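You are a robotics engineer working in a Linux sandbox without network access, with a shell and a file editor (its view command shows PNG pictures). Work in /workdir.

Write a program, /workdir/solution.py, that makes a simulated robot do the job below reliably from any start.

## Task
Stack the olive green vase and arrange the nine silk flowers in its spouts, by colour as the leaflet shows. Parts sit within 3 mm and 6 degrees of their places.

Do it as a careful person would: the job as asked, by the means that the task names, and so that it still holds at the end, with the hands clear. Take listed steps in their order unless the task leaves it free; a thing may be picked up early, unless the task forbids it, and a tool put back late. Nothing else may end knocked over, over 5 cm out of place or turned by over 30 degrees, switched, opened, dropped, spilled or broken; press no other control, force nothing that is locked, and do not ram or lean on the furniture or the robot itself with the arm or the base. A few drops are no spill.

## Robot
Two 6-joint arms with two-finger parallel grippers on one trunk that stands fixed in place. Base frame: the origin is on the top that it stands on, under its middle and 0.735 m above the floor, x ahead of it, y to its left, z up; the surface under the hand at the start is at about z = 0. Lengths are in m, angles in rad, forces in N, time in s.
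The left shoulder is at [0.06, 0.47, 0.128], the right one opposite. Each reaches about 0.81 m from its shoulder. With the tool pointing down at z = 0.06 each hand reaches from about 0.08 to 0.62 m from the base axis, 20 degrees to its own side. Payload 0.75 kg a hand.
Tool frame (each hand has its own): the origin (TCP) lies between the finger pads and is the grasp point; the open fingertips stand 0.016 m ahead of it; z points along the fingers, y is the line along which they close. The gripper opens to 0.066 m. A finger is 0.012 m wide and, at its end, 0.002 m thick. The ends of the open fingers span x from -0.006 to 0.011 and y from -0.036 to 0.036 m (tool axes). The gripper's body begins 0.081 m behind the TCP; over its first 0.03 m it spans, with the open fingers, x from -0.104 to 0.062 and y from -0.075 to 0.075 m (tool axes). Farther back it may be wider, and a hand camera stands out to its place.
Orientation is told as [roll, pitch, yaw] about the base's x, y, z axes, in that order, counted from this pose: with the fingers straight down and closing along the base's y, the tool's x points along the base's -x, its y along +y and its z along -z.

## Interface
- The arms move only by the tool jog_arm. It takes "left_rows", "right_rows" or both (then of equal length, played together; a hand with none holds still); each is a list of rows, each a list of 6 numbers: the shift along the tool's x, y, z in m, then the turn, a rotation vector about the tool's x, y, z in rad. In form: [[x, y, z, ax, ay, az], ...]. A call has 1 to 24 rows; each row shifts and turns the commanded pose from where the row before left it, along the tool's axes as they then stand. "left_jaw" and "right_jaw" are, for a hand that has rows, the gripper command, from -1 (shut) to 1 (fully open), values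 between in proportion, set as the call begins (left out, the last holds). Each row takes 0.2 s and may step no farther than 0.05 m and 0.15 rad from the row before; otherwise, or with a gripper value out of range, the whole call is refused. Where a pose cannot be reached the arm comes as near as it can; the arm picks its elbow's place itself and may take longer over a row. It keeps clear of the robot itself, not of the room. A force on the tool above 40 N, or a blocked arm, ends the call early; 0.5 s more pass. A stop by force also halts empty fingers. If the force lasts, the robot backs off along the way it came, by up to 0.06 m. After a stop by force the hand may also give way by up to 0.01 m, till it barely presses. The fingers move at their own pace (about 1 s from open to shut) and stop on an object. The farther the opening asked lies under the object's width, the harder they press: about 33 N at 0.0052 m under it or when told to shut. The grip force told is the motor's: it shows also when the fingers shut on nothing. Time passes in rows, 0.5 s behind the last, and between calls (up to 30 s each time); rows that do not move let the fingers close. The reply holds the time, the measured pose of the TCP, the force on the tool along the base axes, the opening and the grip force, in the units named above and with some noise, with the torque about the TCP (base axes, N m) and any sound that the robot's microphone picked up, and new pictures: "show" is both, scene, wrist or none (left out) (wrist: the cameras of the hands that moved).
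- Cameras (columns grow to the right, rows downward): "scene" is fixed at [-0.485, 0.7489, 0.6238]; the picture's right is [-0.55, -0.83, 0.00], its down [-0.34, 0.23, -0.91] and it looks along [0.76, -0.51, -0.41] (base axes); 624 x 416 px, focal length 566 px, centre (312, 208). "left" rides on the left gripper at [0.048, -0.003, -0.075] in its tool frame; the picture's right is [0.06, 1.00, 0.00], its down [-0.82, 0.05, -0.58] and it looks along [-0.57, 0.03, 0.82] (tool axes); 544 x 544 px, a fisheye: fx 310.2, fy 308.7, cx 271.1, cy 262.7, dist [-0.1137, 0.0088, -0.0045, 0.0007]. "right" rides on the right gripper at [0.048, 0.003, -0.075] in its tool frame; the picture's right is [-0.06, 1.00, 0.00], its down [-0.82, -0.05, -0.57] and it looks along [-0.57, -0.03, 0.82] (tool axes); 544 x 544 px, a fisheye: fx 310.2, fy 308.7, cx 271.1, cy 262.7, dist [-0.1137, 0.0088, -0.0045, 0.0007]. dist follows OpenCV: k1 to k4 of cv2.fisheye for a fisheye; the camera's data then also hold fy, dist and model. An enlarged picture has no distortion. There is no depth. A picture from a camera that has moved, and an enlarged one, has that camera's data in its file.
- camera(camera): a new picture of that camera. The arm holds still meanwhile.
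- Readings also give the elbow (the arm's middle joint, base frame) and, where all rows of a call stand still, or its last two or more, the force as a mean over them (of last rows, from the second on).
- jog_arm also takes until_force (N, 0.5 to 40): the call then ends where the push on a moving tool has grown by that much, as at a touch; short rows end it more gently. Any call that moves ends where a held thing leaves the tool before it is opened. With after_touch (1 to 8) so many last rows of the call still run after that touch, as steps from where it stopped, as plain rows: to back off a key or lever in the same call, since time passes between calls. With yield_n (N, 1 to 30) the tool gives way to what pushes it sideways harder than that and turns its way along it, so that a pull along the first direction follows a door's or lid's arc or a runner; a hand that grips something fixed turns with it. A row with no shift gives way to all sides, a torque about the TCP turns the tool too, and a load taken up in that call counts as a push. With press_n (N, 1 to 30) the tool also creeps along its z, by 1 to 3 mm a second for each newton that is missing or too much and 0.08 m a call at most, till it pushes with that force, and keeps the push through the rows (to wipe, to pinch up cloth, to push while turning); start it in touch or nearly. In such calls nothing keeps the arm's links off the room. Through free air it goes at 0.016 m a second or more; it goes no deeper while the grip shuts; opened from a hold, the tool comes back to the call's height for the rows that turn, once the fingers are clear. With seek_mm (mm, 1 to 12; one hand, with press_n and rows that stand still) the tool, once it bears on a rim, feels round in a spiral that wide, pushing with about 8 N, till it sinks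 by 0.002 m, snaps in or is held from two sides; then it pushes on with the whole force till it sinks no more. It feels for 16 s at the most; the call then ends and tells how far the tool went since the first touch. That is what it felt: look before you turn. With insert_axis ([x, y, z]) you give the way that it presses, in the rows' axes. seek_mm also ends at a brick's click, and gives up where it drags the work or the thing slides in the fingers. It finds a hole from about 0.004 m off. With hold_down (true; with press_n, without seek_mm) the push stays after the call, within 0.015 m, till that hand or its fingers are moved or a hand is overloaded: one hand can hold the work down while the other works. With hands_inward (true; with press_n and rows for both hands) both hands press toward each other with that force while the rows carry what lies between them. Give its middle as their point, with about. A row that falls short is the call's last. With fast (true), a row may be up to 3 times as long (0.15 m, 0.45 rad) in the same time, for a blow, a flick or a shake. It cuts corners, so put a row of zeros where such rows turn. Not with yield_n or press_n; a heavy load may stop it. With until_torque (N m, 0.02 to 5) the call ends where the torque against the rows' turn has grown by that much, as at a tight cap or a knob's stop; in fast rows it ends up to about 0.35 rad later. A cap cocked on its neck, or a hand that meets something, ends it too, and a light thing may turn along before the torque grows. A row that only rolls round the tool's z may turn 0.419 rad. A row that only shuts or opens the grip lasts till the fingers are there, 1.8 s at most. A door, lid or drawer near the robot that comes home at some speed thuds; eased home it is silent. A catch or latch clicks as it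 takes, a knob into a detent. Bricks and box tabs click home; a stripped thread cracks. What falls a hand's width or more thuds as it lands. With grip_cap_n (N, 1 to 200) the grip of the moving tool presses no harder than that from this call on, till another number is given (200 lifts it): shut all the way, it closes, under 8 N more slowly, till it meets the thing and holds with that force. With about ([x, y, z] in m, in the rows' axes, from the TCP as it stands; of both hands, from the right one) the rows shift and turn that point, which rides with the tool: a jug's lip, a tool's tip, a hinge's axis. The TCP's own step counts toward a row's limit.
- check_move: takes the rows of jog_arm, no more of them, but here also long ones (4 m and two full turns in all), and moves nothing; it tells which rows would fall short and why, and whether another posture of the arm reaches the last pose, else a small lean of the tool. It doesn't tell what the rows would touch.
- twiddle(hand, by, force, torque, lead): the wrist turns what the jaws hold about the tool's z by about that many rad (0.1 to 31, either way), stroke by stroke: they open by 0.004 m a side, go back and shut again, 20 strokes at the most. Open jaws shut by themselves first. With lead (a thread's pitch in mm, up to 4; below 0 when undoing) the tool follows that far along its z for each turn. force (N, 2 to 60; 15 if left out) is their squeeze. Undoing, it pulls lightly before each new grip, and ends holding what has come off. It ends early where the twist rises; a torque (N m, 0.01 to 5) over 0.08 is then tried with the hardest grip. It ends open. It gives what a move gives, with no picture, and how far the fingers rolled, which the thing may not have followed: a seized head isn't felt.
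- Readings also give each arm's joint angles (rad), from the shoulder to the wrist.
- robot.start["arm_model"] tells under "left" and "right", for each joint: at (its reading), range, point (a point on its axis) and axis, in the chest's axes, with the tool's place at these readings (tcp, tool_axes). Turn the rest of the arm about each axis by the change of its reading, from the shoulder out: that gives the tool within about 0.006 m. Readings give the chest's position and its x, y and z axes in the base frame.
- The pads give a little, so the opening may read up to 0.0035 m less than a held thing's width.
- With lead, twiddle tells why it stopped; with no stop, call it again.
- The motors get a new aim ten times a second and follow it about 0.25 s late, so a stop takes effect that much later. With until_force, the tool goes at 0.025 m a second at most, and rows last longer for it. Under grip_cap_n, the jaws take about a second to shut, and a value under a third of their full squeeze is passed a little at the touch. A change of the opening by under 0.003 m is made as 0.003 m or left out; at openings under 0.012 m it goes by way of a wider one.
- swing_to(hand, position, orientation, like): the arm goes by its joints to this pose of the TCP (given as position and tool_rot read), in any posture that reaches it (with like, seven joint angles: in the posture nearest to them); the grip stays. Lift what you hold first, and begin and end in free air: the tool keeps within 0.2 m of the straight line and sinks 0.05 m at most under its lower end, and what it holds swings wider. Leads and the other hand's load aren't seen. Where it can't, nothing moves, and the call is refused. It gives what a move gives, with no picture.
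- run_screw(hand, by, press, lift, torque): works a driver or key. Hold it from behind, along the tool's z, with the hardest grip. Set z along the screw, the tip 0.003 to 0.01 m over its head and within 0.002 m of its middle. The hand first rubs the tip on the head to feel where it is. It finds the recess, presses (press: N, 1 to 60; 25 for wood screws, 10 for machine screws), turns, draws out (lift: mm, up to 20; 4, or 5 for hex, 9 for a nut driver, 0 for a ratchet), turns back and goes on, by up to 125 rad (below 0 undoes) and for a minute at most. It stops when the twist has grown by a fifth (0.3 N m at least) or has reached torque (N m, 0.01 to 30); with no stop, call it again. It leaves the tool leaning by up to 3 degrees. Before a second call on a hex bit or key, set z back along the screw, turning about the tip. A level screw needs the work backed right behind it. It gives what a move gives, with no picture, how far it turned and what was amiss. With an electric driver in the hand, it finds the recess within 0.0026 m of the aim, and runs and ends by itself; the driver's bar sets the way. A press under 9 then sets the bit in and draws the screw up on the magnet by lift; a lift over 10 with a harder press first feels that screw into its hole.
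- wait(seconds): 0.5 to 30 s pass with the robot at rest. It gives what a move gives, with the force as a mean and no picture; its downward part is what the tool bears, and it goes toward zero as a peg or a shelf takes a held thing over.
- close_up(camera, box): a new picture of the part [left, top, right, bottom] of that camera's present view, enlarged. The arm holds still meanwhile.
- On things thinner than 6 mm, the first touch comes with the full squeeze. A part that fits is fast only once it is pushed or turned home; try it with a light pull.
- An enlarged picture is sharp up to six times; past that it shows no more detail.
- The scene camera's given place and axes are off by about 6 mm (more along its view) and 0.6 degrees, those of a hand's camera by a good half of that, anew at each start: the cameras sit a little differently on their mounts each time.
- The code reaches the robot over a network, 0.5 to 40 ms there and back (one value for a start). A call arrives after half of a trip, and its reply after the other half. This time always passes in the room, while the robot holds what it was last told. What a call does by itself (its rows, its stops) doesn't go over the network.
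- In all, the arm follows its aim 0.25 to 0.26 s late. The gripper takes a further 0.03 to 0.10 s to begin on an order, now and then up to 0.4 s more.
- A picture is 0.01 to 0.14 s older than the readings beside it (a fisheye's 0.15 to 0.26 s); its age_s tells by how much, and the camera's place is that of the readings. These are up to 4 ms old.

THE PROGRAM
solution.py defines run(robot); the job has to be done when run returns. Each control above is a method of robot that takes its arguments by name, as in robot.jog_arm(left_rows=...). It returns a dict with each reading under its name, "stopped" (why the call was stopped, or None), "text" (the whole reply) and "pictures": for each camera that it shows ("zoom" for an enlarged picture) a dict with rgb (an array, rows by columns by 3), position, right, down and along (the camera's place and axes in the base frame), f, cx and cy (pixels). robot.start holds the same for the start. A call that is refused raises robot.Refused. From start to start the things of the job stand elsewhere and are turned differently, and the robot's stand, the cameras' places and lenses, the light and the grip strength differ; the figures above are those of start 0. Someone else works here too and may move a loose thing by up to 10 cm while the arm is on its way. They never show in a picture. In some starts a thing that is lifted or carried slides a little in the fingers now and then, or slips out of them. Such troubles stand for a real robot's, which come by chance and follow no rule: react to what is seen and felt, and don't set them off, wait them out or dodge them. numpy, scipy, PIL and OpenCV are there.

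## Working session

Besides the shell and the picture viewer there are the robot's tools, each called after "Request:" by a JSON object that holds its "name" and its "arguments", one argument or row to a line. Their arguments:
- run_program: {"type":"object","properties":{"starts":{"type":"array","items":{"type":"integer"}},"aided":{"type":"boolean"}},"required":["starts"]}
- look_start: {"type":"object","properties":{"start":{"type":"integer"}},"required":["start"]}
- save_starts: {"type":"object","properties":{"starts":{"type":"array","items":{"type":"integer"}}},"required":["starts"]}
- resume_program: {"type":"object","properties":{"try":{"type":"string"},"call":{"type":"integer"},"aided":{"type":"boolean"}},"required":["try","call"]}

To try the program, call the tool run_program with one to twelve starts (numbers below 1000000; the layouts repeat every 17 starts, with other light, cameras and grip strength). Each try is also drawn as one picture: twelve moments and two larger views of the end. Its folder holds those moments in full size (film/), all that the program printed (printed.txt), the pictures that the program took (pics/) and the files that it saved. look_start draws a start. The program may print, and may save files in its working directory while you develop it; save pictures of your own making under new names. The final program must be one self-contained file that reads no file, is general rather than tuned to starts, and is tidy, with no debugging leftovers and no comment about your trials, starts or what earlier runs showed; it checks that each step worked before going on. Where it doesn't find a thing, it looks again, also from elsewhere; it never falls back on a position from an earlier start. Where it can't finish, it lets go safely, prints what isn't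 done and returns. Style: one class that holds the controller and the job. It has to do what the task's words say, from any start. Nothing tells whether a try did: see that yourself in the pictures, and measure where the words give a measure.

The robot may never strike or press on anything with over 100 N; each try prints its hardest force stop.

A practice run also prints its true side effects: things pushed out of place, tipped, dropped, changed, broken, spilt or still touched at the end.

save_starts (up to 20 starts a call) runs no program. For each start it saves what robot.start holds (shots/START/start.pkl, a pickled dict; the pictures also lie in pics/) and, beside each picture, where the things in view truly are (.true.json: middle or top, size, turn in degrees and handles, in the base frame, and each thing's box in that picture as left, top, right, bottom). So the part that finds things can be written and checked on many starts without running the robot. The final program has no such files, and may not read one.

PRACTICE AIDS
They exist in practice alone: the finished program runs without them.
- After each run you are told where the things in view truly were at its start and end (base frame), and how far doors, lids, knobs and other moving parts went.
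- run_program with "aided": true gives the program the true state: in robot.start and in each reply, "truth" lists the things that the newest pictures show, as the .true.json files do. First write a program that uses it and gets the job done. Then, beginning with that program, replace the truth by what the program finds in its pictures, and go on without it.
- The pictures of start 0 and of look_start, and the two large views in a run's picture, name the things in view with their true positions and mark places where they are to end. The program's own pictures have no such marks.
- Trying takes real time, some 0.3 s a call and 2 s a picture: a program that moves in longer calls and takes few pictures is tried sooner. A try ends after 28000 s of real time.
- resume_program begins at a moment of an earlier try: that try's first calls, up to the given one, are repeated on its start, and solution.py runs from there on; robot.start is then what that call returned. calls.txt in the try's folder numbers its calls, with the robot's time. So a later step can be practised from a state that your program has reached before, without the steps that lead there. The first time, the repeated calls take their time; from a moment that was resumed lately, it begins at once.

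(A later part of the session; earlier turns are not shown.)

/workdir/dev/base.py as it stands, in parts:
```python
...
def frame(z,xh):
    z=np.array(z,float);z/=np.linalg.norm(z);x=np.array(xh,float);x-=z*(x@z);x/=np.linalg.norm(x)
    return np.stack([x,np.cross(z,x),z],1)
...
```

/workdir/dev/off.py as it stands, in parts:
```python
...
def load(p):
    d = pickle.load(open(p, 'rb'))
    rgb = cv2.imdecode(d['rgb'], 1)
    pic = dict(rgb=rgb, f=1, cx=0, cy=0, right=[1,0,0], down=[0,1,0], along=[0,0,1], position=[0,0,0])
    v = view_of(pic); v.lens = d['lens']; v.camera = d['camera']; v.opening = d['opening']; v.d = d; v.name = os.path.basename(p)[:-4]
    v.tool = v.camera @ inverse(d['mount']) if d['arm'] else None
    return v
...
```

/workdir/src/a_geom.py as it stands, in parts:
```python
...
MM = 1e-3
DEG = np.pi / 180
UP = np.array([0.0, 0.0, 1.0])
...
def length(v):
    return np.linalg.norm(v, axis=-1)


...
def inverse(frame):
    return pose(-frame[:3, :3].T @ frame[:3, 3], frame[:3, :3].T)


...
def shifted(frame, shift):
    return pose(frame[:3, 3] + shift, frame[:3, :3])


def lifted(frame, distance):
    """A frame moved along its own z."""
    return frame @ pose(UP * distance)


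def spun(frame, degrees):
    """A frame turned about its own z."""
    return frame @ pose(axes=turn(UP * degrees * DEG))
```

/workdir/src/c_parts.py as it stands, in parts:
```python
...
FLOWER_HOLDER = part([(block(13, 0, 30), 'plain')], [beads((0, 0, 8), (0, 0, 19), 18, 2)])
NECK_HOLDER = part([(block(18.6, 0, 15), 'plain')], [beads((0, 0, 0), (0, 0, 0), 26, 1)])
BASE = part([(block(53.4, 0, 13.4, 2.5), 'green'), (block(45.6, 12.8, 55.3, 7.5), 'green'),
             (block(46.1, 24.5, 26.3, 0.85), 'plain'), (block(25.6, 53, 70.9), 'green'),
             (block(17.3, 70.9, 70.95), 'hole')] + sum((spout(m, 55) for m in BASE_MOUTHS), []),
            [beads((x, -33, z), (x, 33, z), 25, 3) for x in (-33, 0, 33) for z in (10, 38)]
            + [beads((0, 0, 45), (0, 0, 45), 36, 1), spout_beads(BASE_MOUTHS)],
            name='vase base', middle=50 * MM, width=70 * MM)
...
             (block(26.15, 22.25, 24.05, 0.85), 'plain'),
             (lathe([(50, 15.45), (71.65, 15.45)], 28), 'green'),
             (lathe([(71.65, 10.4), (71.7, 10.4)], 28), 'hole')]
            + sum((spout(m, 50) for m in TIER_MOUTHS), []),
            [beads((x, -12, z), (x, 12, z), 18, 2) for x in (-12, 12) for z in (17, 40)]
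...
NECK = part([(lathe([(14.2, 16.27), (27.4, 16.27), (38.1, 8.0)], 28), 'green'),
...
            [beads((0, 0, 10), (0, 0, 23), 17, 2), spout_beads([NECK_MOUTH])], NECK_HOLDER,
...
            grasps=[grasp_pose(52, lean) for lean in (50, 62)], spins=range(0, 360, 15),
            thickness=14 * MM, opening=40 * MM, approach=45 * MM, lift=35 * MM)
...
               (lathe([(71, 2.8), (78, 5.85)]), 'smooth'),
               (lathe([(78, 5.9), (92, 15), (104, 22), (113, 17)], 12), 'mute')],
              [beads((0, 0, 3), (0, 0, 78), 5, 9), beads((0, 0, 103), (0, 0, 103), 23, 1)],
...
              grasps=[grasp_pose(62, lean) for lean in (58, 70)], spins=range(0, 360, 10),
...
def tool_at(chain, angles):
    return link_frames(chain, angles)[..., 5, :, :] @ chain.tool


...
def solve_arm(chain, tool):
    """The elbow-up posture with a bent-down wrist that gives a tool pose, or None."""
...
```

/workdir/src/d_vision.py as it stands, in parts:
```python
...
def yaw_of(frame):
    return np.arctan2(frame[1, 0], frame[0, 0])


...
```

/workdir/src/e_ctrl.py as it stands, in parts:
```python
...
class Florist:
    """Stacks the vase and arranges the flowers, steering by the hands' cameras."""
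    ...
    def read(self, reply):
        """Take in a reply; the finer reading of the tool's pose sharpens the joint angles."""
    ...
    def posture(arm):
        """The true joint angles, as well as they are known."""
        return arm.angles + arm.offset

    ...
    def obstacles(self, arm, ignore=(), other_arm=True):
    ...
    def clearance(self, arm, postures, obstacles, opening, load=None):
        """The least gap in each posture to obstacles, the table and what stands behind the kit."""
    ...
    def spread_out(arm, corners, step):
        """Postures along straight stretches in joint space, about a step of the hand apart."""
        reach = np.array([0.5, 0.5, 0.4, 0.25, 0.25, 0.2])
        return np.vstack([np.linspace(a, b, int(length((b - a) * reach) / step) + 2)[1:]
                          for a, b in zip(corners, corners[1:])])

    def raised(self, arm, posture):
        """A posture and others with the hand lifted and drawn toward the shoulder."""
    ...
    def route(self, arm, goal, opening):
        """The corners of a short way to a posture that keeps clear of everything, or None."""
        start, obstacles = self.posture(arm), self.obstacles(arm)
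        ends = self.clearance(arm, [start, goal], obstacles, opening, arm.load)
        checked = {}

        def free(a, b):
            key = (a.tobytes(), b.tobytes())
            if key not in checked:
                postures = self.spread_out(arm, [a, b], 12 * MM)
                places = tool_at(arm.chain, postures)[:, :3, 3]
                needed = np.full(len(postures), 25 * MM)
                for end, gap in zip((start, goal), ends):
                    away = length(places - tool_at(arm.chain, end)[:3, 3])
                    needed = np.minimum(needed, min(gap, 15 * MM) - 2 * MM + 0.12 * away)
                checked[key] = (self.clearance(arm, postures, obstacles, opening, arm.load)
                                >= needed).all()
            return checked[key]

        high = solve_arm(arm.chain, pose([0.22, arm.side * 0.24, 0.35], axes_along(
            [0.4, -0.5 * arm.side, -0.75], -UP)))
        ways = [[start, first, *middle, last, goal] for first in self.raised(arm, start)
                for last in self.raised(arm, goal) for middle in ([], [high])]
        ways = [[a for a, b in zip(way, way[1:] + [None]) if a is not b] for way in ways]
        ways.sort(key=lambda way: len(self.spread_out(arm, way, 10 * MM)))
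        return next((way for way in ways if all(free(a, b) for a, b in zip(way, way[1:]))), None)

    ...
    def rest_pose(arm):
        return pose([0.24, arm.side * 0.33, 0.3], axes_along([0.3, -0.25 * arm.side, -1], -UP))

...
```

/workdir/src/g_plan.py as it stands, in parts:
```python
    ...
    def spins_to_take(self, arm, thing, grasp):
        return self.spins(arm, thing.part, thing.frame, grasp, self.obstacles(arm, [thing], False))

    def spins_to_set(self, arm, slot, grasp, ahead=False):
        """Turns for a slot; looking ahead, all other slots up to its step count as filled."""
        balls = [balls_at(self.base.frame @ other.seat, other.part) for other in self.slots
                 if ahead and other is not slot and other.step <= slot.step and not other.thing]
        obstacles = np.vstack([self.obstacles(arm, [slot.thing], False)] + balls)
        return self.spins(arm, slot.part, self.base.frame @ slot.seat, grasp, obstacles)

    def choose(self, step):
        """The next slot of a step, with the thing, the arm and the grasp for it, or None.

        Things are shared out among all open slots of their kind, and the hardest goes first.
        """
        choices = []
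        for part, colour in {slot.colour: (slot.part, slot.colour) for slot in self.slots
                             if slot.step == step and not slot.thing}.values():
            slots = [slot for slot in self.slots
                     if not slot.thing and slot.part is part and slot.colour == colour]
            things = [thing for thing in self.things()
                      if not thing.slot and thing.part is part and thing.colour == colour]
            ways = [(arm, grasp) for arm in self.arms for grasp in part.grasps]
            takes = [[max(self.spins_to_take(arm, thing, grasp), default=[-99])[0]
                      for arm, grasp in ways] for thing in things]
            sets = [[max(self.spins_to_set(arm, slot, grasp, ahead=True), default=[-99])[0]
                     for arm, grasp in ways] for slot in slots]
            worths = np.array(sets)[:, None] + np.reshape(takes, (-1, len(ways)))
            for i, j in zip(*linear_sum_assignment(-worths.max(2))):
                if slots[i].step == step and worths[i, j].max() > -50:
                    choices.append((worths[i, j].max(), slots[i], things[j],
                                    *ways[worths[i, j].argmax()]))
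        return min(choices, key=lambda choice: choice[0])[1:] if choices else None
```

```bash
cd /workdir && R=$(ls -d runs/* | tail -1); echo $R; cut -c1-300 $R/log.txt | grep -v LOCATE
```

```text
runs/020_start3
  93   27s CHOSE 3 right None [  0.    0.  114.7]
 112   46s   LOAD pad [ 6.9 -0.4  6.9] lean 49.8 side 0.1 0.21/201 o15.4
 115   54s   SIGHT [ 0.8  1.5 46.5] yaw 89.9 tilt 1.2 pad [ 7.2 -0.4  7.2] lean 49.3 side 0.1 0.88/530 0.71/150 neck [252, -28, 209] z[171, 246] y34 t2 | vase [252, -28, 59] z[10, 109] y-78 t0
 122   62s   SIGHT [ 0.1  0.2 18.8] yaw 90.0 tilt 0.2 pad [ 7.3 -0.3  7.3] lean 49.2 side 0.1 0.80/438 0.80/83 neck [252, -28, 181] z[143, 218] y35 t1 | vase [252, -28, 59] z[10, 109] y-78 t0
 122   62s posture [ 53.5   2.4 103.4  49.   49.  -73.7]
 126   66s   SIGHT [0.7 0.2 0.2] yaw 90.0 tilt 0.4 pad [ 7.3 -0.3  7.3] lean 49.2 side 0.1 0.84/313 0.85/47 neck [253, -28, 162] z[125, 199] y35 t1 | vase [252, -28, 59] z[10, 109] y-78 t0
 128   69s   SIGHT [ 0.8  1.2 -1. ] yaw 89.9 tilt 0.4 pad [ 7.4 -0.2  7.4] lean 49.2 side 0.1 0.84/321 0.77/47 neck [253, -27, 161] z[124, 198] y35 t1 | vase [252, -28, 59] z[10, 109] y-78 t0
 130   71s   SIGHT [ 0.8  2.1 -1.3] yaw 89.8 tilt 0.6 pad [ 7.5 -0.2  7.5] lean 49.3 side 0.1 0.81/322 0.69/45 neck [253, -27, 161] z[124, 198] y35 t0 | vase [252, -28, 59] z[10, 109] y-78 t0
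 135   75s AFTER tier [252, -27, 115] z[68, 163] y-78 t0 | neck [253, -27, 161] z[124, 198] y35 t0 | vase [252, -28, 59] z[10, 109] y-78 t0
 135   75s CHECKPOINT
 135   75s CHOSE 4 left orange [  0.    0.  153.7]
```

```bash
cd /workdir && cat > dev/ck.py <<'E'
exec(open('/workdir/dev/off.py').read())
import time
PARTS = dict(BASE=BASE, TIER=TIER, NECK=NECK, FLOWER=FLOWER, FH=FLOWER_HOLDER, NH=NECK_HOLDER)
class Up(pickle.Unpickler):
    def persistent_load(s, k): return PARTS[k]
def ck(run, call):
    f = Florist.__new__(Florist); f.__dict__.update(Up(open('/workdir/runs/%s/ck%d.pkl' % (run, call), 'rb')).load()); return f
def show(f): return '%s yaw %.1f tilt %.1f' % ((f[:3, 3] * 1e3).round(1), yaw_of(f) / DEG, np.arccos(min(1, f[2, 2])) / DEG)
E
cat > /tmp/p.py <<'E'
exec(open('/workdir/dev/ck.py').read())
f=ck('020_start3',135)
r=f.arms[1]; r.angles=solve_arm(r.chain,f.rest_pose(r))-r.offset
slot,thing,arm,grasp=f.choose(4)
sp=f.spins_to_take(arm,thing,grasp); print(show(thing.frame),[(round(float(a),2),b) for a,b in sp[:6]])
T=lifted(spun(thing.frame,sp[0][1])@grasp,-0.045); goal=solve_arm(arm.chain,T)
print(f.posture(arm)/DEG,goal/DEG,show(T))
ob=f.obstacles(arm)
for o in (0.028,0.042,0.066): print(f.clearance(arm,[f.posture(arm),goal]+f.raised(arm,goal)[1:],ob,o)*1e3)
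for q in f.raised(arm,goal)[1:]:
    print(f.clearance(arm,f.spread_out(arm,[q,goal],0.012),ob,arm.opening)*1e3)
print(len(f.raised(arm,f.posture(arm))))
for q in f.raised(arm,f.posture(arm))[1:]:
    print(f.clearance(arm,f.spread_out(arm,[f.posture(arm),q],0.012),ob,arm.opening)*1e3)
E
python3 /tmp/p.py
```

```text
[367.2 216.4  10. ] yaw 10.6 tilt 0.0 [(-1.17, 70)]
[ 36.7 -37.9 111.7   1.4  84.7  -2.9] [ 59.5  44.2  63.7 -37.6 117.1 136.7] [360.2 173.9 103.1] yaw -99.4 tilt 122.0
[67.8 14.1 34.8]
[67.8 17.1 36.9]
[67.8 19.9 41.9]
[29.5 23.  17.7 14.2 12.8 13.9 17.2]
5
[67.8 67.8 67.8 67.8 67.8 67.8 67.8 67.8 67.8 67.8 67.8 67.8]
[67.8 67.8 67.8 67.8 67.8 67.8 67.8 67.8 67.8 67.8 67.8 67.8 67.8 67.8 67.8 67.8 67.8 67.8 67.8 67.8 67.8 67.8 67.8 67.8 67.8 67.8]
[67.8 67.8 67.8 67.8 67.8 67.8 67.8 67.8 67.8 67.8 67.8 67.8 67.8]
[67.8 67.8 67.8 67.8 67.8 67.8 67.8 67.8 67.8 67.8 67.8 67.8 67.8 67.8 67.8 67.8 67.8 67.8 67.8 67.8 67.8 67.8 67.8 67.8 67.8 67.8 67.8 67.8 67.8]
```

```bash
cd /workdir && python3 - <<'E'
p='/workdir/src/g_plan.py'; s=open(p).read()
s=s.replace("Things are shared out among all open slots of their kind, and the hardest goes first.","Things are shared out among all open slots of their kind, and the easiest goes first.")
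s=s.replace('''            worths = np.array(sets)[:, None] + np.reshape(takes, (-1, len(ways)))
            for i, j in zip(*linear_sum_assignment(-worths.max(2))):''','''            worths = np.array(sets)[:, None] + np.reshape(takes, (-1, len(ways)))
            urgency = np.array([[1.0 if slot.step == step else 0.5] for slot in slots])
            for i, j in zip(*linear_sum_assignment(-urgency * worths.max(2))):''')
s=s.replace("return min(choices,","return max(choices,")
open(p,'w').write(s)
p='/workdir/src/e_ctrl.py'; s=open(p).read()
s=s.replace('''        def free(a, b):
            key = (a.tobytes(), b.tobytes())
            if key not in checked:
                postures = self.spread_out(arm, [a, b], 12 * MM)
                places = tool_at(arm.chain, postures)[:, :3, 3]
                needed = np.full(len(postures), 25 * MM)
                for end, gap in zip((start, goal), ends):
                    away = length(places - tool_at(arm.chain, end)[:3, 3])
                    needed = np.minimum(needed, min(gap, 15 * MM) - 2 * MM + 0.12 * away)
                checked[key] = (self.clearance(arm, postures, obstacles, opening, arm.load)
                                >= needed).all()
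            return checked[key]
''','''        def spare(a, b):
            key = (a.tobytes(), b.tobytes())
            if key not in checked:
                postures = self.spread_out(arm, [a, b], 12 * MM)
                places = tool_at(arm.chain, postures)[:, :3, 3]
                needed = np.full(len(postures), 25 * MM)
                for end, gap in zip((start, goal), ends):
                    away = length(places - tool_at(arm.chain, end)[:3, 3])
                    needed = np.minimum(needed, min(gap, 15 * MM) - 2 * MM + 0.12 * away)
                gaps = self.clearance(arm, postures, obstacles, opening, arm.load)
                checked[key] = (gaps - needed, needed)
            return checked[key]

        def free(a, b, allowance):
            extra, needed = spare(a, b)
            return (extra >= -allowance * np.maximum(needed, 0)).all()
''')
s=s.replace('''        return next((way for way in ways if all(free(a, b) for a, b in zip(way, way[1:]))), None)''','''        return next((way for allowance in (0, 0.5) for way in ways
                     if all(free(a, b, allowance) for a, b in zip(way, way[1:]))), None)''')
open(p,'w').write(s)
E
cat > /tmp/p.py <<'E'
exec(open('/workdir/dev/ck.py').read())
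f=ck('020_start3',135)
for step in (4,5,5,5,5,6,6,6,6):
    t0=time.time()
    slot,thing,arm,grasp=f.choose(step)
    for r in f.arms:
        if r is not arm: r.angles=solve_arm(r.chain,f.rest_pose(r))-r.offset
    sp=f.spins_to_take(arm,thing,grasp); T=spun(thing.frame,sp[0][1])@grasp; q1=solve_arm(arm.chain,T)
    w1=f.route(arm,solve_arm(arm.chain,lifted(T,-.045)),0.028)
    arm.load=Record(thing=thing,part=FLOWER,frame=inverse(grasp)); arm.angles=solve_arm(arm.chain,shifted(T,UP*.048))-arm.offset
    ss=f.spins_to_set(arm,slot,grasp); S=spun(f.base.frame@slot.seat,ss[0][1]); q2=solve_arm(arm.chain,S@grasp)
    w2=f.route(arm,solve_arm(arm.chain,lifted(S,.063)@grasp),0.005)
    arm.load=None; slot.thing=thing; thing.slot=slot; thing.frame=f.base.frame@slot.seat; arm.angles=solve_arm(arm.chain,lifted(S@grasp,-.045))-arm.offset
    print(step,arm.name[0],thing.colour,thing.holder.frame[:2,3]*1e3,'lean %.0f'%(np.arccos(-grasp[2,2])/DEG),'take %.1f'%sp[0][0],len(sp),np.round(q1/DEG).astype(int),w1 and len(w1),'set %.1f'%ss[0][0],len(ss),np.round(q2/DEG).astype(int),w2 and len(w2),'%.0fs'%(time.time()-t0))
E
python3 /tmp/p.py
```

```text
4 r orange [ 284.4 -336.9] lean 58 take 0.6 22 [  -6    8  133   50   80 -145] 3 set 0.7 18 [ 51   0 107  62  48 -85] 4 1s
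5 r white [ 449.1 -299. ] lean 58 take 0.6 9 [   1   29   96   54   84 -129] 3 set 0.6 9 [ 44   1 123  96  40 -93] 3 1s
5 l white [150.3 267.8] lean 58 take 0.6 15 [112  -2 147 -53  76 147] 3 set 0.6 11 [  56    8  105   65   54 -125] 3 1s
5 l white [243.2 288. ] lean 58 take 0.5 13 [ 83   6 136 -52  79 145] 3 set 0.5 7 [  42   19  107   94   71 -121] 4 1s
5 r white [ 447.9 -203.4] lean 58 take 0.4 3 [  13   28   99   64   71 -122] 3 set 0.5 14 [ 97  12 110 -75  81 143] 4 1s
6 l orange [337.2 307.3] lean 58 take 0.5 6 [   0   -4  149   87   52 -138] 3 set 0.3 7 [  92   16  138 -143   69  148] 4 1s
6 r yellow [ 350.9 -228.1] lean 58 take 0.6 15 [  14   21  110   56   80 -134] 3 set -0.5 3 [  42    7  125   73   70 -168] 2 1s
6 l yellow [272.7 197.9] lean 58 take 0.6 12 [ 81  15 122 -59  75 136] 3 set -0.3 3 [  51   11  134  148   48 -131] 4 1sTraceback (most recent call last):
  File "/tmp/p.py", line 5, in <module>
    slot,thing,arm,grasp=f.choose(step)
    ^^^^^^^^^^^^^^^^^^^^
TypeError: cannot unpack non-iterable NoneType object
```

```bash
cd /workdir && cat > /tmp/p.py <<'E'
exec(open('/workdir/dev/ck.py').read())
f=ck('020_start3',135)
ways=[(a,g) for a in f.arms for g in FLOWER.grasps]
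for s in f.slots[2:]:
    print(s.step,s.colour,(f.base.frame@s.seat)[:3,3]*1e3,[(round(float(max(o,default=[-99])[0]),1),len(o)) for o in (f.spins_to_set(a,s,g,True) for a,g in ways)])
for t in f.flowers:
    print(t.colour,t.frame[:2,3]*1e3,[(round(float(max(o,default=[-99])[0]),1),len(o)) for o in (f.spins_to_take(a,t,g) for a,g in ways)])
E
python3 /tmp/p.py
```

```text
4 orange [241.4 -27.7 163.7] [(0.7, 15), (0.6, 15), (0.7, 18), (0.6, 18)]
5 white [257.9  -2.3 126.5] [(0.5, 7), (0.1, 4), (-99.0, 0), (-99.0, 0)]
5 white [215.9 -11.2 126.5] [(0.5, 8), (0.4, 5), (0.2, 2), (-0.5, 1)]
5 white [224.9 -53.2 126.5] [(-99.0, 0), (-99.0, 0), (0.5, 14), (0.3, 11)]
5 white [266.8 -44.3 126.5] [(-99.0, 0), (-99.0, 0), (0.6, 9), (0.5, 7)]
6 yellow [273.5  21.7  74.8] [(-1.3, 1), (-99.0, 0), (-99.0, 0), (-99.0, 0)]
6 orange [192.    4.3  74.8] [(0.3, 7), (-0.2, 4), (-99.0, 0), (-99.0, 0)]
6 yellow [209.3 -77.2  74.8] [(-99.0, 0), (-99.0, 0), (-0.5, 3), (-99.0, 0)]
6 orange [290.8 -59.8  74.8] [(-99.0, 0), (-99.0, 0), (-99.0, 0), (-99.0, 0)]
orange [367.2 216.4] [(-1.2, 1), (-99.0, 0), (-99.0, 0), (-99.0, 0)]
orange [337.2 307.3] [(0.5, 3), (0.2, 3), (-99.0, 0), (-99.0, 0)]
white [ 449.1 -299. ] [(-99.0, 0), (-99.0, 0), (0.6, 8), (0.6, 7)]
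white [ 447.9 -203.4] [(-99.0, 0), (-99.0, 0), (0.1, 2), (-99.0, 0)]
orange [ 284.4 -336.9] [(-99.0, 0), (-99.0, 0), (0.6, 22), (0.3, 17)]
yellow [ 350.9 -228.1] [(-99.0, 0), (-99.0, 0), (0.6, 4), (-0.0, 4)]
white [243.2 288. ] [(0.3, 5), (0.0, 4), (-99.0, 0), (-99.0, 0)]
white [150.3 267.8] [(0.6, 15), (0.1, 13), (-0.7, 1), (-99.0, 0)]
yellow [272.7 197.9] [(0.6, 4), (0.4, 3), (-0.1, 4), (-0.1, 3)]
```

```bash
cd /workdir && ls -la src dev && wc -l src/* dev/*.py && cat mk.sh
```

```text
dev:
total 76
drwxr-xr-x 2 agent agent 4096 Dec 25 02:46 .
drwxr-xr-x 9 agent agent 4096 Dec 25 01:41 ..
-rw-r--r-- 1 agent agent 4109 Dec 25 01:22 base.py
-rw-r--r-- 1 agent agent  495 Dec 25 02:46 ck.py
-rw-r--r-- 1 agent agent 5272 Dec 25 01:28 dims.py
-rw-r--r-- 1 agent agent 1082 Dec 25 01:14 e1.py
-rw-r--r-- 1 agent agent  896 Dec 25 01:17 e2.py
-rw-r--r-- 1 agent agent 2060 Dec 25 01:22 e3.py
-rw-r--r-- 1 agent agent  737 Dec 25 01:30 e4.py
-rw-r--r-- 1 agent agent 5714 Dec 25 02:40 hooks.py
-rw-r--r-- 1 agent agent 1309 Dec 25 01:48 off.py
-rw-r--r-- 1 agent agent 1155 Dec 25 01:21 plot.py
-rw-r--r-- 1 agent agent  328 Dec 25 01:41 t1.py
-rw-r--r-- 1 agent agent  876 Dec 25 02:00 t2.py
-rw-r--r-- 1 agent agent 1689 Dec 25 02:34 t3.py
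-rw-r--r-- 1 agent agent  918 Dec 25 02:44 t4.py

src:
total 92
drwxr-xr-x 2 agent agent  4096 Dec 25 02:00 .
drwxr-xr-x 9 agent agent  4096 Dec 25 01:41 ..
-rw-r--r-- 1 agent agent  1849 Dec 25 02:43 a_geom.py
-rw-r--r-- 1 agent agent  4224 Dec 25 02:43 b_shape.py
-rw-r--r-- 1 agent agent  9595 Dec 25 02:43 c_parts.py
-rw-r--r-- 1 agent agent 14901 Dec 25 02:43 d_vision.py
-rw-r--r-- 1 agent agent 13607 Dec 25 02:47 e_ctrl.py
-rw-r--r-- 1 agent agent 10634 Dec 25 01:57 f_see.py
-rw-r--r-- 1 agent agent  5099 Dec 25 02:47 g_plan.py
-rw-r--r-- 1 agent agent  5130 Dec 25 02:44 h_job.py
   76 src/a_geom.py
   81 src/b_shape.py
  186 src/c_parts.py
  312 src/d_vision.py
  259 src/e_ctrl.py
  195 src/f_see.py
   89 src/g_plan.py
  101 src/h_job.py
   80 dev/base.py
    8 dev/ck.py
   72 dev/dims.py
   26 dev/e1.py
   21 dev/e2.py
   34 dev/e3.py
   18 dev/e4.py
   96 dev/hooks.py
   21 dev/off.py
   17 dev/plot.py
    9 dev/t1.py
   24 dev/t2.py
   30 dev/t3.py
   19 dev/t4.py
 1774 total
#!/bin/bash
# mk.sh [dev tail]: builds solution.py
cd /workdir
if [ -n "$1" ]; then cat src/[a-y]_*.py dev/hooks.py dev/$1 > solution.py; else cat src/[a-z]_*.py > solution.py; fi
python3 -m py_compile solution.py && date
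```

```bash
cd /workdir && cat src/a_geom.py src/b_shape.py src/c_parts.py
```

```text
from types import SimpleNamespace as Record

import cv2
import numpy as np
from scipy.linalg import block_diag
from scipy.optimize import least_squares, linear_sum_assignment
from scipy.spatial.transform import Rotation

MM = 1e-3
DEG = np.pi / 180
UP = np.array([0.0, 0.0, 1.0])


# ---------------------------------------------------------------- rigid motions

def unit(v):
    v = np.asarray(v, float)
    return v / (np.linalg.norm(v, axis=-1, keepdims=True) + 1e-15)


def length(v):
    return np.linalg.norm(v, axis=-1)


def turn(vector):
    """The rotation matrix of a rotation vector."""
    return cv2.Rodrigues(np.asarray(vector, float))[0]


def turn_vector(matrix):
    return Rotation.from_matrix(matrix).as_rotvec()


def pose(position=(0, 0, 0), axes=np.eye(3)):
    out = np.eye(4)
    out[:3, :3], out[:3, 3] = axes, position
    return out


def inverse(frame):
    return pose(-frame[:3, :3].T @ frame[:3, 3], frame[:3, :3].T)


def carry(frame, points):
    """Points given in a frame, told in that frame's parent."""
    return np.asarray(points, float) @ frame[:3, :3].T + frame[:3, 3]


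def axes_along(z, x_hint):
    z = unit(z)
    x = unit(np.asarray(x_hint, float) - z * np.dot(x_hint, z))
    return np.stack([x, np.cross(z, x), z], axis=1)


def nudge(frame, twist):
    """A frame shifted and turned along its own axes."""
    return frame @ pose(twist[:3], turn(twist[3:]))


def twist_between(start, end):
    step = inverse(start) @ end
    return np.r_[step[:3, 3], turn_vector(step[:3, :3])]


def shifted(frame, shift):
    return pose(frame[:3, 3] + shift, frame[:3, :3])


def lifted(frame, distance):
    """A frame moved along its own z."""
    return frame @ pose(UP * distance)


def spun(frame, degrees):
    """A frame turned about its own z."""
    return frame @ pose(axes=turn(UP * degrees * DEG))


# ---------------------------------------------------------------- shapes of the parts

def lathe(profile, sides=20):
    """The rings of a round convex body from (height, radius) pairs in mm."""
    angle = np.arange(sides) * 2 * np.pi / sides
    return np.array([np.c_[r * np.cos(angle), r * np.sin(angle), np.full(sides, z)]
                     for z, r in profile]) * MM


def block(half, low, high, round_by=0.0):
    """The rings of a square block with rounded edges, in mm."""
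    signs = np.array([[1, 1], [-1, 1], [-1, -1], [1, -1]], float)
    if not round_by:
        return np.array([np.c_[signs * half, np.full(4, z)] for z in (low, high)]) * MM
    angle = (np.arange(4)[:, None] * 90 + np.array([0, 30, 60, 90])).ravel() * DEG
    corners = np.repeat(signs, 4, axis=0) * (half - round_by)
    rings = []
    for lift in np.array([-80, -55, -28, -0.01, 0.01, 28, 55, 80]) * DEG:
        z = (high - round_by if lift > 0 else low + round_by) + round_by * np.sin(lift)
        reach = round_by * np.cos(lift) * np.c_[np.cos(angle), np.sin(angle)]
        rings.append(np.c_[corners + reach, np.full(16, z)])
    return np.array(rings) * MM


def shape(pieces):
    """A shape from (rings, kind) pieces, each of them convex.

    Kinds: 'green' and 'plain' bodies show outlines and creases, 'smooth' green ones only
    outlines along their length, 'open' ones go on past their first ring and a green 'stem'
    past its last, 'mute' ones only hide what is behind them; 'mouth' and 'hole' are outlines drawn on a face, green or dark
    inside.
    """
    points, edges, faces, normals, offsets, firsts, kinds, balls = [], [], [], [], [], [], [], []
    point_count = face_count = 0
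    for rings, kind in pieces:
        m, n = rings.shape[:2]
        after = np.roll(rings, -1, axis=1)
        walls = np.cross(after[1:] - rings[:-1], rings[1:] - after[:-1]).reshape(-1, 3)
        caps = [np.cross(rings[k], after[k]).sum(0) * sign for k, sign in ((0, -1), (-1, 1))]
        facing = unit(np.vstack([walls, caps]))
        corners = rings.reshape(-1, 3)
        i, j = np.divmod(np.arange(m * n), n)
        below = np.where(i == 0, len(walls), (i - 1) * n + j)
        above = np.where(i == m - 1, len(walls) + 1, i * n + j)
        around = np.c_[i * n + j, i * n + (j + 1) % n, below, above]
        along = np.c_[i * n + j, (i + 1) * n + j, i * n + (j - 1) % n, i * n + j][:-n]
        chosen = {'mute': around[:0], 'smooth': along, 'mouth': around[-n:],
                  'hole': around[-n:], 'open': np.vstack([around[n:], along]),
                  'stem': np.vstack([around[:-n], along])}.get(kind, np.vstack([around, along]))
        points.append(corners)
        edges.append(chosen[:, :2] + point_count)
        faces.append(chosen[:, 2:] + face_count)
        kinds += [kind] * len(chosen)
        normals.append(facing)
        offsets.append((facing @ corners.T).max(1))
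        firsts.append(face_count)
        balls.append(np.r_[corners.mean(0), length(corners - corners.mean(0)).max()])
        point_count, face_count = point_count + len(corners), face_count + len(facing)
    return Record(points=np.vstack(points), edges=np.vstack(edges), faces=np.vstack(faces),
                  kinds=np.array(kinds), normals=np.vstack(normals), offsets=np.hstack(offsets),
                  firsts=np.r_[firsts, face_count], balls=np.array(balls))


def crosses(body, eye, ends):
    """For each end, whether the straight way to it from the eye passes through the body."""
    hit = np.zeros(len(ends), bool)
    way = ends - eye
    span = (way * way).sum(1) + 1e-12
    for k, ball in enumerate(body.balls):
        nearest = np.clip(way @ (ball[:3] - eye) / span, 0, 1)
        near = np.flatnonzero(~hit & (length(eye + nearest[:, None] * way - ball[:3]) < ball[3]))
        if len(near):
            part = slice(body.firsts[k], body.firsts[k + 1])
            rate = way[near] @ body.normals[part].T
            at = (body.offsets[part] - body.normals[part] @ eye) / np.where(rate == 0, 1e-15, rate)
            enter = np.where(rate < 0, at, 0).max(1)
            leave = np.where(rate >= 0, at, 1).min(1)
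            hit[near] = np.maximum(enter, 0) < np.minimum(leave, 1)
    return hit


def spout_frames(reach, height, lean):
    """The four mouths of a part, with z pointing out of each; mm and degrees."""
    outs = [turn(UP * (45 + 90 * k) * DEG)[:, 0] for k in range(4)]
    return [pose((out * reach + UP * height) * MM,
                 axes_along(out * np.sin(lean * DEG) + UP * np.cos(lean * DEG), out))
            for out in outs]


def spout(mouth, size):
    pieces = [([(-size, 8.0), (-10, 6.7)], 'smooth'), ([(-10, 6.7), (-1.2, 8.7)], 'smooth'),
              ([(-1.2, 9.3), (-0.1, 9.3)], 'mute'), ([(-0.1, 7.35), (0, 7.35)], 'mouth')]
    return [(carry(mouth, lathe(profile)), kind) for profile, kind in pieces]


def placed(frame, pieces):
    return [(carry(frame, rings), kind) for rings, kind in pieces]


def beads(start, end, radius, count):
    """A row of balls (x, y, z, radius) that stands in for a thing when clearance is checked."""
    return np.c_[np.linspace(start, end, count), np.full(count, radius)] * MM


def spout_beads(mouths):
    return np.vstack([beads(m[:3, 3] / MM - 2 * m[:3, 2], m[:3, 3] / MM - 42 * m[:3, 2], 10, 5)
                      for m in mouths])


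def part(pieces, balls, holder=None, **facts):
    """A kind of thing; 'standing' is its shape as it is laid out, in its holder if it has one."""
    return Record(pieces=pieces, shape=shape(pieces), balls=np.vstack(balls), holder=holder,
                  standing=shape(pieces + (holder.pieces if holder else [])), **facts)


def balls_at(frame, kind):
    return np.c_[carry(frame, kind.balls[:, :3]), kind.balls[:, 3]]


def grasp_pose(height, lean):
    """The tool's pose in a part's frame, the pads on its axis and the camera on its foot's side."""
    axes = axes_along([np.sin(lean * DEG), 0, -np.cos(lean * DEG)], -UP)
    return pose(UP * height * MM - axes @ PAD, axes)


def fingers(opening, whole=False):
    """Both fingers in the tool's frame: their ends, or the whole of them."""
    root = (-56, -26.6, 22.7, 7.2, 36.8) if whole else (-20, -13.8, 16.05, 3.57, 18.5)
    pieces = []
    for side in (1, -1):
        rings = np.array([[[x1, y1, z], [x0, y1, z], [x0, y0, z], [x1, y0, z]]
                          for z, x0, x1, y0, y1 in (root, (16, -1.0, 9.4, -0.09, 0.2))]) * MM
        rings[..., 1] = side * (rings[..., 1] + opening / 2)
        pieces.append((rings[:, ::side], 'open'))
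    return shape(pieces)


def hand_beads(opening):
    """Balls that cover the fingers, the rail, both camera brackets and the wrist."""
    half = opening / MM / 2
    rows = [beads((0, -62, -92), (0, 62, -92), 27, 6), beads((54, 0, -88), (54, 0, -88), 20, 1),
            beads((-90, 0, -112), (-50, 0, -122), 29, 2), beads((0, 0, -125), (0, 0, -205), 38, 3)]
    for side in (1, -1):
        for z, x0, x1, y, radius, count in ((12, 3.5, 3.5, 1.5, 5.5, 1), (3, -1, 7, 4, 5.5, 2),
                                            (-8, -4, 8, 7, 7, 2), (-22, -7, 9, 11, 10, 2),
                                            (-40, -13, 14, 15, 14, 2), (-60, -14, 16, 17, 17, 2)):
            rows.append(beads((x0, side * (half + y), z), (x1, side * (half + y), z), radius, count))
    return np.vstack(rows)


BOARD_TOP = 10 * MM
HEAD_HEIGHT = 105 * MM
PAD = np.array([3.5, 0, 8]) * MM    # the middle between the fingers' ends, in the tool's frame
BASE_MOUTHS = spout_frames(79.3, 93.3, 35.6)
TIER_MOUTHS = spout_frames(44.8, 91.2, 24.4)
NECK_MOUTH = pose(UP * 74 * MM)
BASE_SOCKET = pose(UP * 70.9 * MM)
TIER_SOCKET = pose(UP * 71.65 * MM)

FLOWER_HOLDER = part([(block(13, 0, 30), 'plain')], [beads((0, 0, 8), (0, 0, 19), 18, 2)])
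NECK_HOLDER = part([(block(18.6, 0, 15), 'plain')], [beads((0, 0, 0), (0, 0, 0), 26, 1)])
BASE = part([(block(53.4, 0, 13.4, 2.5), 'green'), (block(45.6, 12.8, 55.3, 7.5), 'green'),
             (block(46.1, 24.5, 26.3, 0.85), 'plain'), (block(25.6, 53, 70.9), 'green'),
             (block(17.3, 70.9, 70.95), 'hole')] + sum((spout(m, 55) for m in BASE_MOUTHS), []),
            [beads((x, -33, z), (x, 33, z), 25, 3) for x in (-33, 0, 33) for z in (10, 38)]
            + [beads((0, 0, 45), (0, 0, 45), 36, 1), spout_beads(BASE_MOUTHS)],
            name='vase base', middle=50 * MM, width=70 * MM)
TIER = part([(block(16.6, 0, 15), 'green'), (block(25.3, 13.7, 52.1, 3.4), 'green'),
             (block(26.15, 22.25, 24.05, 0.85), 'plain'),
             (lathe([(50, 15.45), (71.65, 15.45)], 28), 'green'),
             (lathe([(71.65, 10.4), (71.7, 10.4)], 28), 'hole')]
            + sum((spout(m, 50) for m in TIER_MOUTHS), []),
            [beads((x, -12, z), (x, 12, z), 18, 2) for x in (-12, 12) for z in (17, 40)]
            + [beads((0, 0, 60), (0, 0, 60), 18, 1), spout_beads(TIER_MOUTHS)],
            name='vase tier', middle=50 * MM, width=35 * MM, depth=13.7 * MM, around=85 * MM,
            grasps=[grasp_pose(63, lean) for lean in (6, 10)], spins=range(0, 360, 90),
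            thickness=31 * MM, opening=42 * MM, approach=55 * MM, lift=30 * MM)
NECK = part([(lathe([(14.2, 16.27), (27.4, 16.27), (38.1, 8.0)], 28), 'green'),
             (lathe([(0, 9.6), (14.5, 9.6)], 28), 'green')] + spout(NECK_MOUTH, 42),
            [beads((0, 0, 10), (0, 0, 23), 17, 2), spout_beads([NECK_MOUTH])], NECK_HOLDER,
            name='vase neck', middle=35 * MM, width=18 * MM, depth=14.2 * MM, around=55 * MM,
            grasps=[grasp_pose(52, lean) for lean in (50, 62)], spins=range(0, 360, 15),
            thickness=14 * MM, opening=40 * MM, approach=45 * MM, lift=35 * MM)
FLOWER = part([(lathe([(0, 1.6), (3, 2.8), (71, 2.8)]), 'stem'),
               (lathe([(71, 2.8), (78, 5.85)]), 'smooth'),
               (lathe([(78, 5.9), (92, 15), (104, 22), (113, 17)], 12), 'mute')],
              [beads((0, 0, 3), (0, 0, 78), 5, 9), beads((0, 0, 103), (0, 0, 103), 23, 1)],
              FLOWER_HOLDER, name='flower', middle=60 * MM, width=13 * MM, depth=35 * MM, around=45 * MM,
              grasps=[grasp_pose(62, lean) for lean in (58, 70)], spins=range(0, 360, 10),
              thickness=5.5 * MM, opening=28 * MM, approach=45 * MM, lift=48 * MM)
STAND = np.vstack([beads((0, 0, 25), (0, 0, 25), 62, 1), beads((0, 0, 80), (-200, 0, 600), 45, 12)])


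# ---------------------------------------------------------------- arm kinematics

def chain_of(start, name):
    """An arm's axes, joint places and tool pose with all six joints at zero."""
    model = start['arm_model'][name]
    real = [k for k, (low, high) in enumerate(model['range']) if high > low]
    chest = pose(start['chest position'], np.array(start['chest axes']).T)
    tool = pose(model['tcp'], Rotation.from_matrix(np.array(model['tool_axes']).T).as_matrix())
    chain = Record(real=real, limits=np.array(model['range'])[real], tool=chest @ tool,
                   axes=unit(np.array(model['axis'])[real] @ chest[:3, :3].T),
                   points=carry(chest, np.array(model['point'])[real]))
    links = link_frames(chain, -np.array(model['at'])[real])
    chain.axes = np.einsum('kij,kj->ki', links[:, :3, :3], chain.axes)
    chain.points = np.array([carry(link, point) for link, point in zip(links, chain.points)])
    chain.tool = links[5] @ chain.tool
    return chain


def link_frames(chain, angles):
    """How each link is moved from its zero place; angles may be a stack of postures."""
    angles = np.asarray(angles, float)
    out = np.zeros(angles.shape + (4, 4))
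    spin = Rotation.from_rotvec((angles[..., None] * chain.axes).reshape(-1, 3)).as_matrix()
    out[..., :3, :3] = spin.reshape(angles.shape + (3, 3))
    out[..., :3, 3] = chain.points - np.einsum('...kij,kj->...ki', out[..., :3, :3], chain.points)
    out[..., 3, 3] = 1
    for k in range(1, 6):
        out[..., k, :, :] = out[..., k - 1, :, :] @ out[..., k, :, :]
    return out


def tool_at(chain, angles):
    return link_frames(chain, angles)[..., 5, :, :] @ chain.tool


def jacobian(chain, angles, point):
    """Rates of a point that rides with the tool, and of the tool's turn, in base axes."""
    links = link_frames(chain, angles)
    axes = np.einsum('kij,kj->ki', links[:, :3, :3], chain.axes)
    places = np.einsum('kij,kj->ki', links[:, :3, :3], chain.points) + links[:, :3, 3]
    return np.vstack([np.cross(axes, point - places).T, axes.T])


def angle_about(axis, start, end):
    start, end = start - axis * (axis @ start), end - axis * (axis @ end)
    return np.arctan2(axis @ np.cross(start, end), start @ end)


def wrapped(angle):
    return (angle + np.pi) % (2 * np.pi) - np.pi


def solve_arm(chain, tool):
    """The elbow-up posture with a bent-down wrist that gives a tool pose, or None."""
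    shoulder, elbow, wrist = chain.points[[1, 2, 4]]
    axes = chain.axes
    move = tool @ inverse(chain.tool)
    target = carry(move, wrist) - shoulder
    upper, fore = elbow - shoulder, wrist - elbow
    cosine = (target @ target - upper @ upper - fore @ fore) / (2 * length(upper) * length(fore))
    if abs(cosine) > 1:
        return None
    bent = wrapped(np.arccos(cosine) - angle_about(axes[2], upper, fore))
    swing = angle_about(axes[0], np.cross(axes[1], UP), target)
    lean = angle_about(axes[1], upper + turn(axes[2] * bent) @ fore,
                       turn(-axes[0] * swing) @ target)
    rest = (turn(axes[0] * swing) @ turn(axes[1] * lean) @ turn(axes[2] * bent)).T @ move[:3, :3]
    last = rest @ axes[5]
    roll = angle_about(axes[3], np.cross(axes[4], axes[3]), last)
    pitch = angle_about(axes[4], axes[5], turn(-axes[3] * roll) @ last)
    rest = (turn(axes[3] * roll) @ turn(axes[4] * pitch)).T @ rest
    return np.array([swing, lean, bent, roll, pitch, angle_about(axes[5], axes[4], rest @ axes[4])])
```

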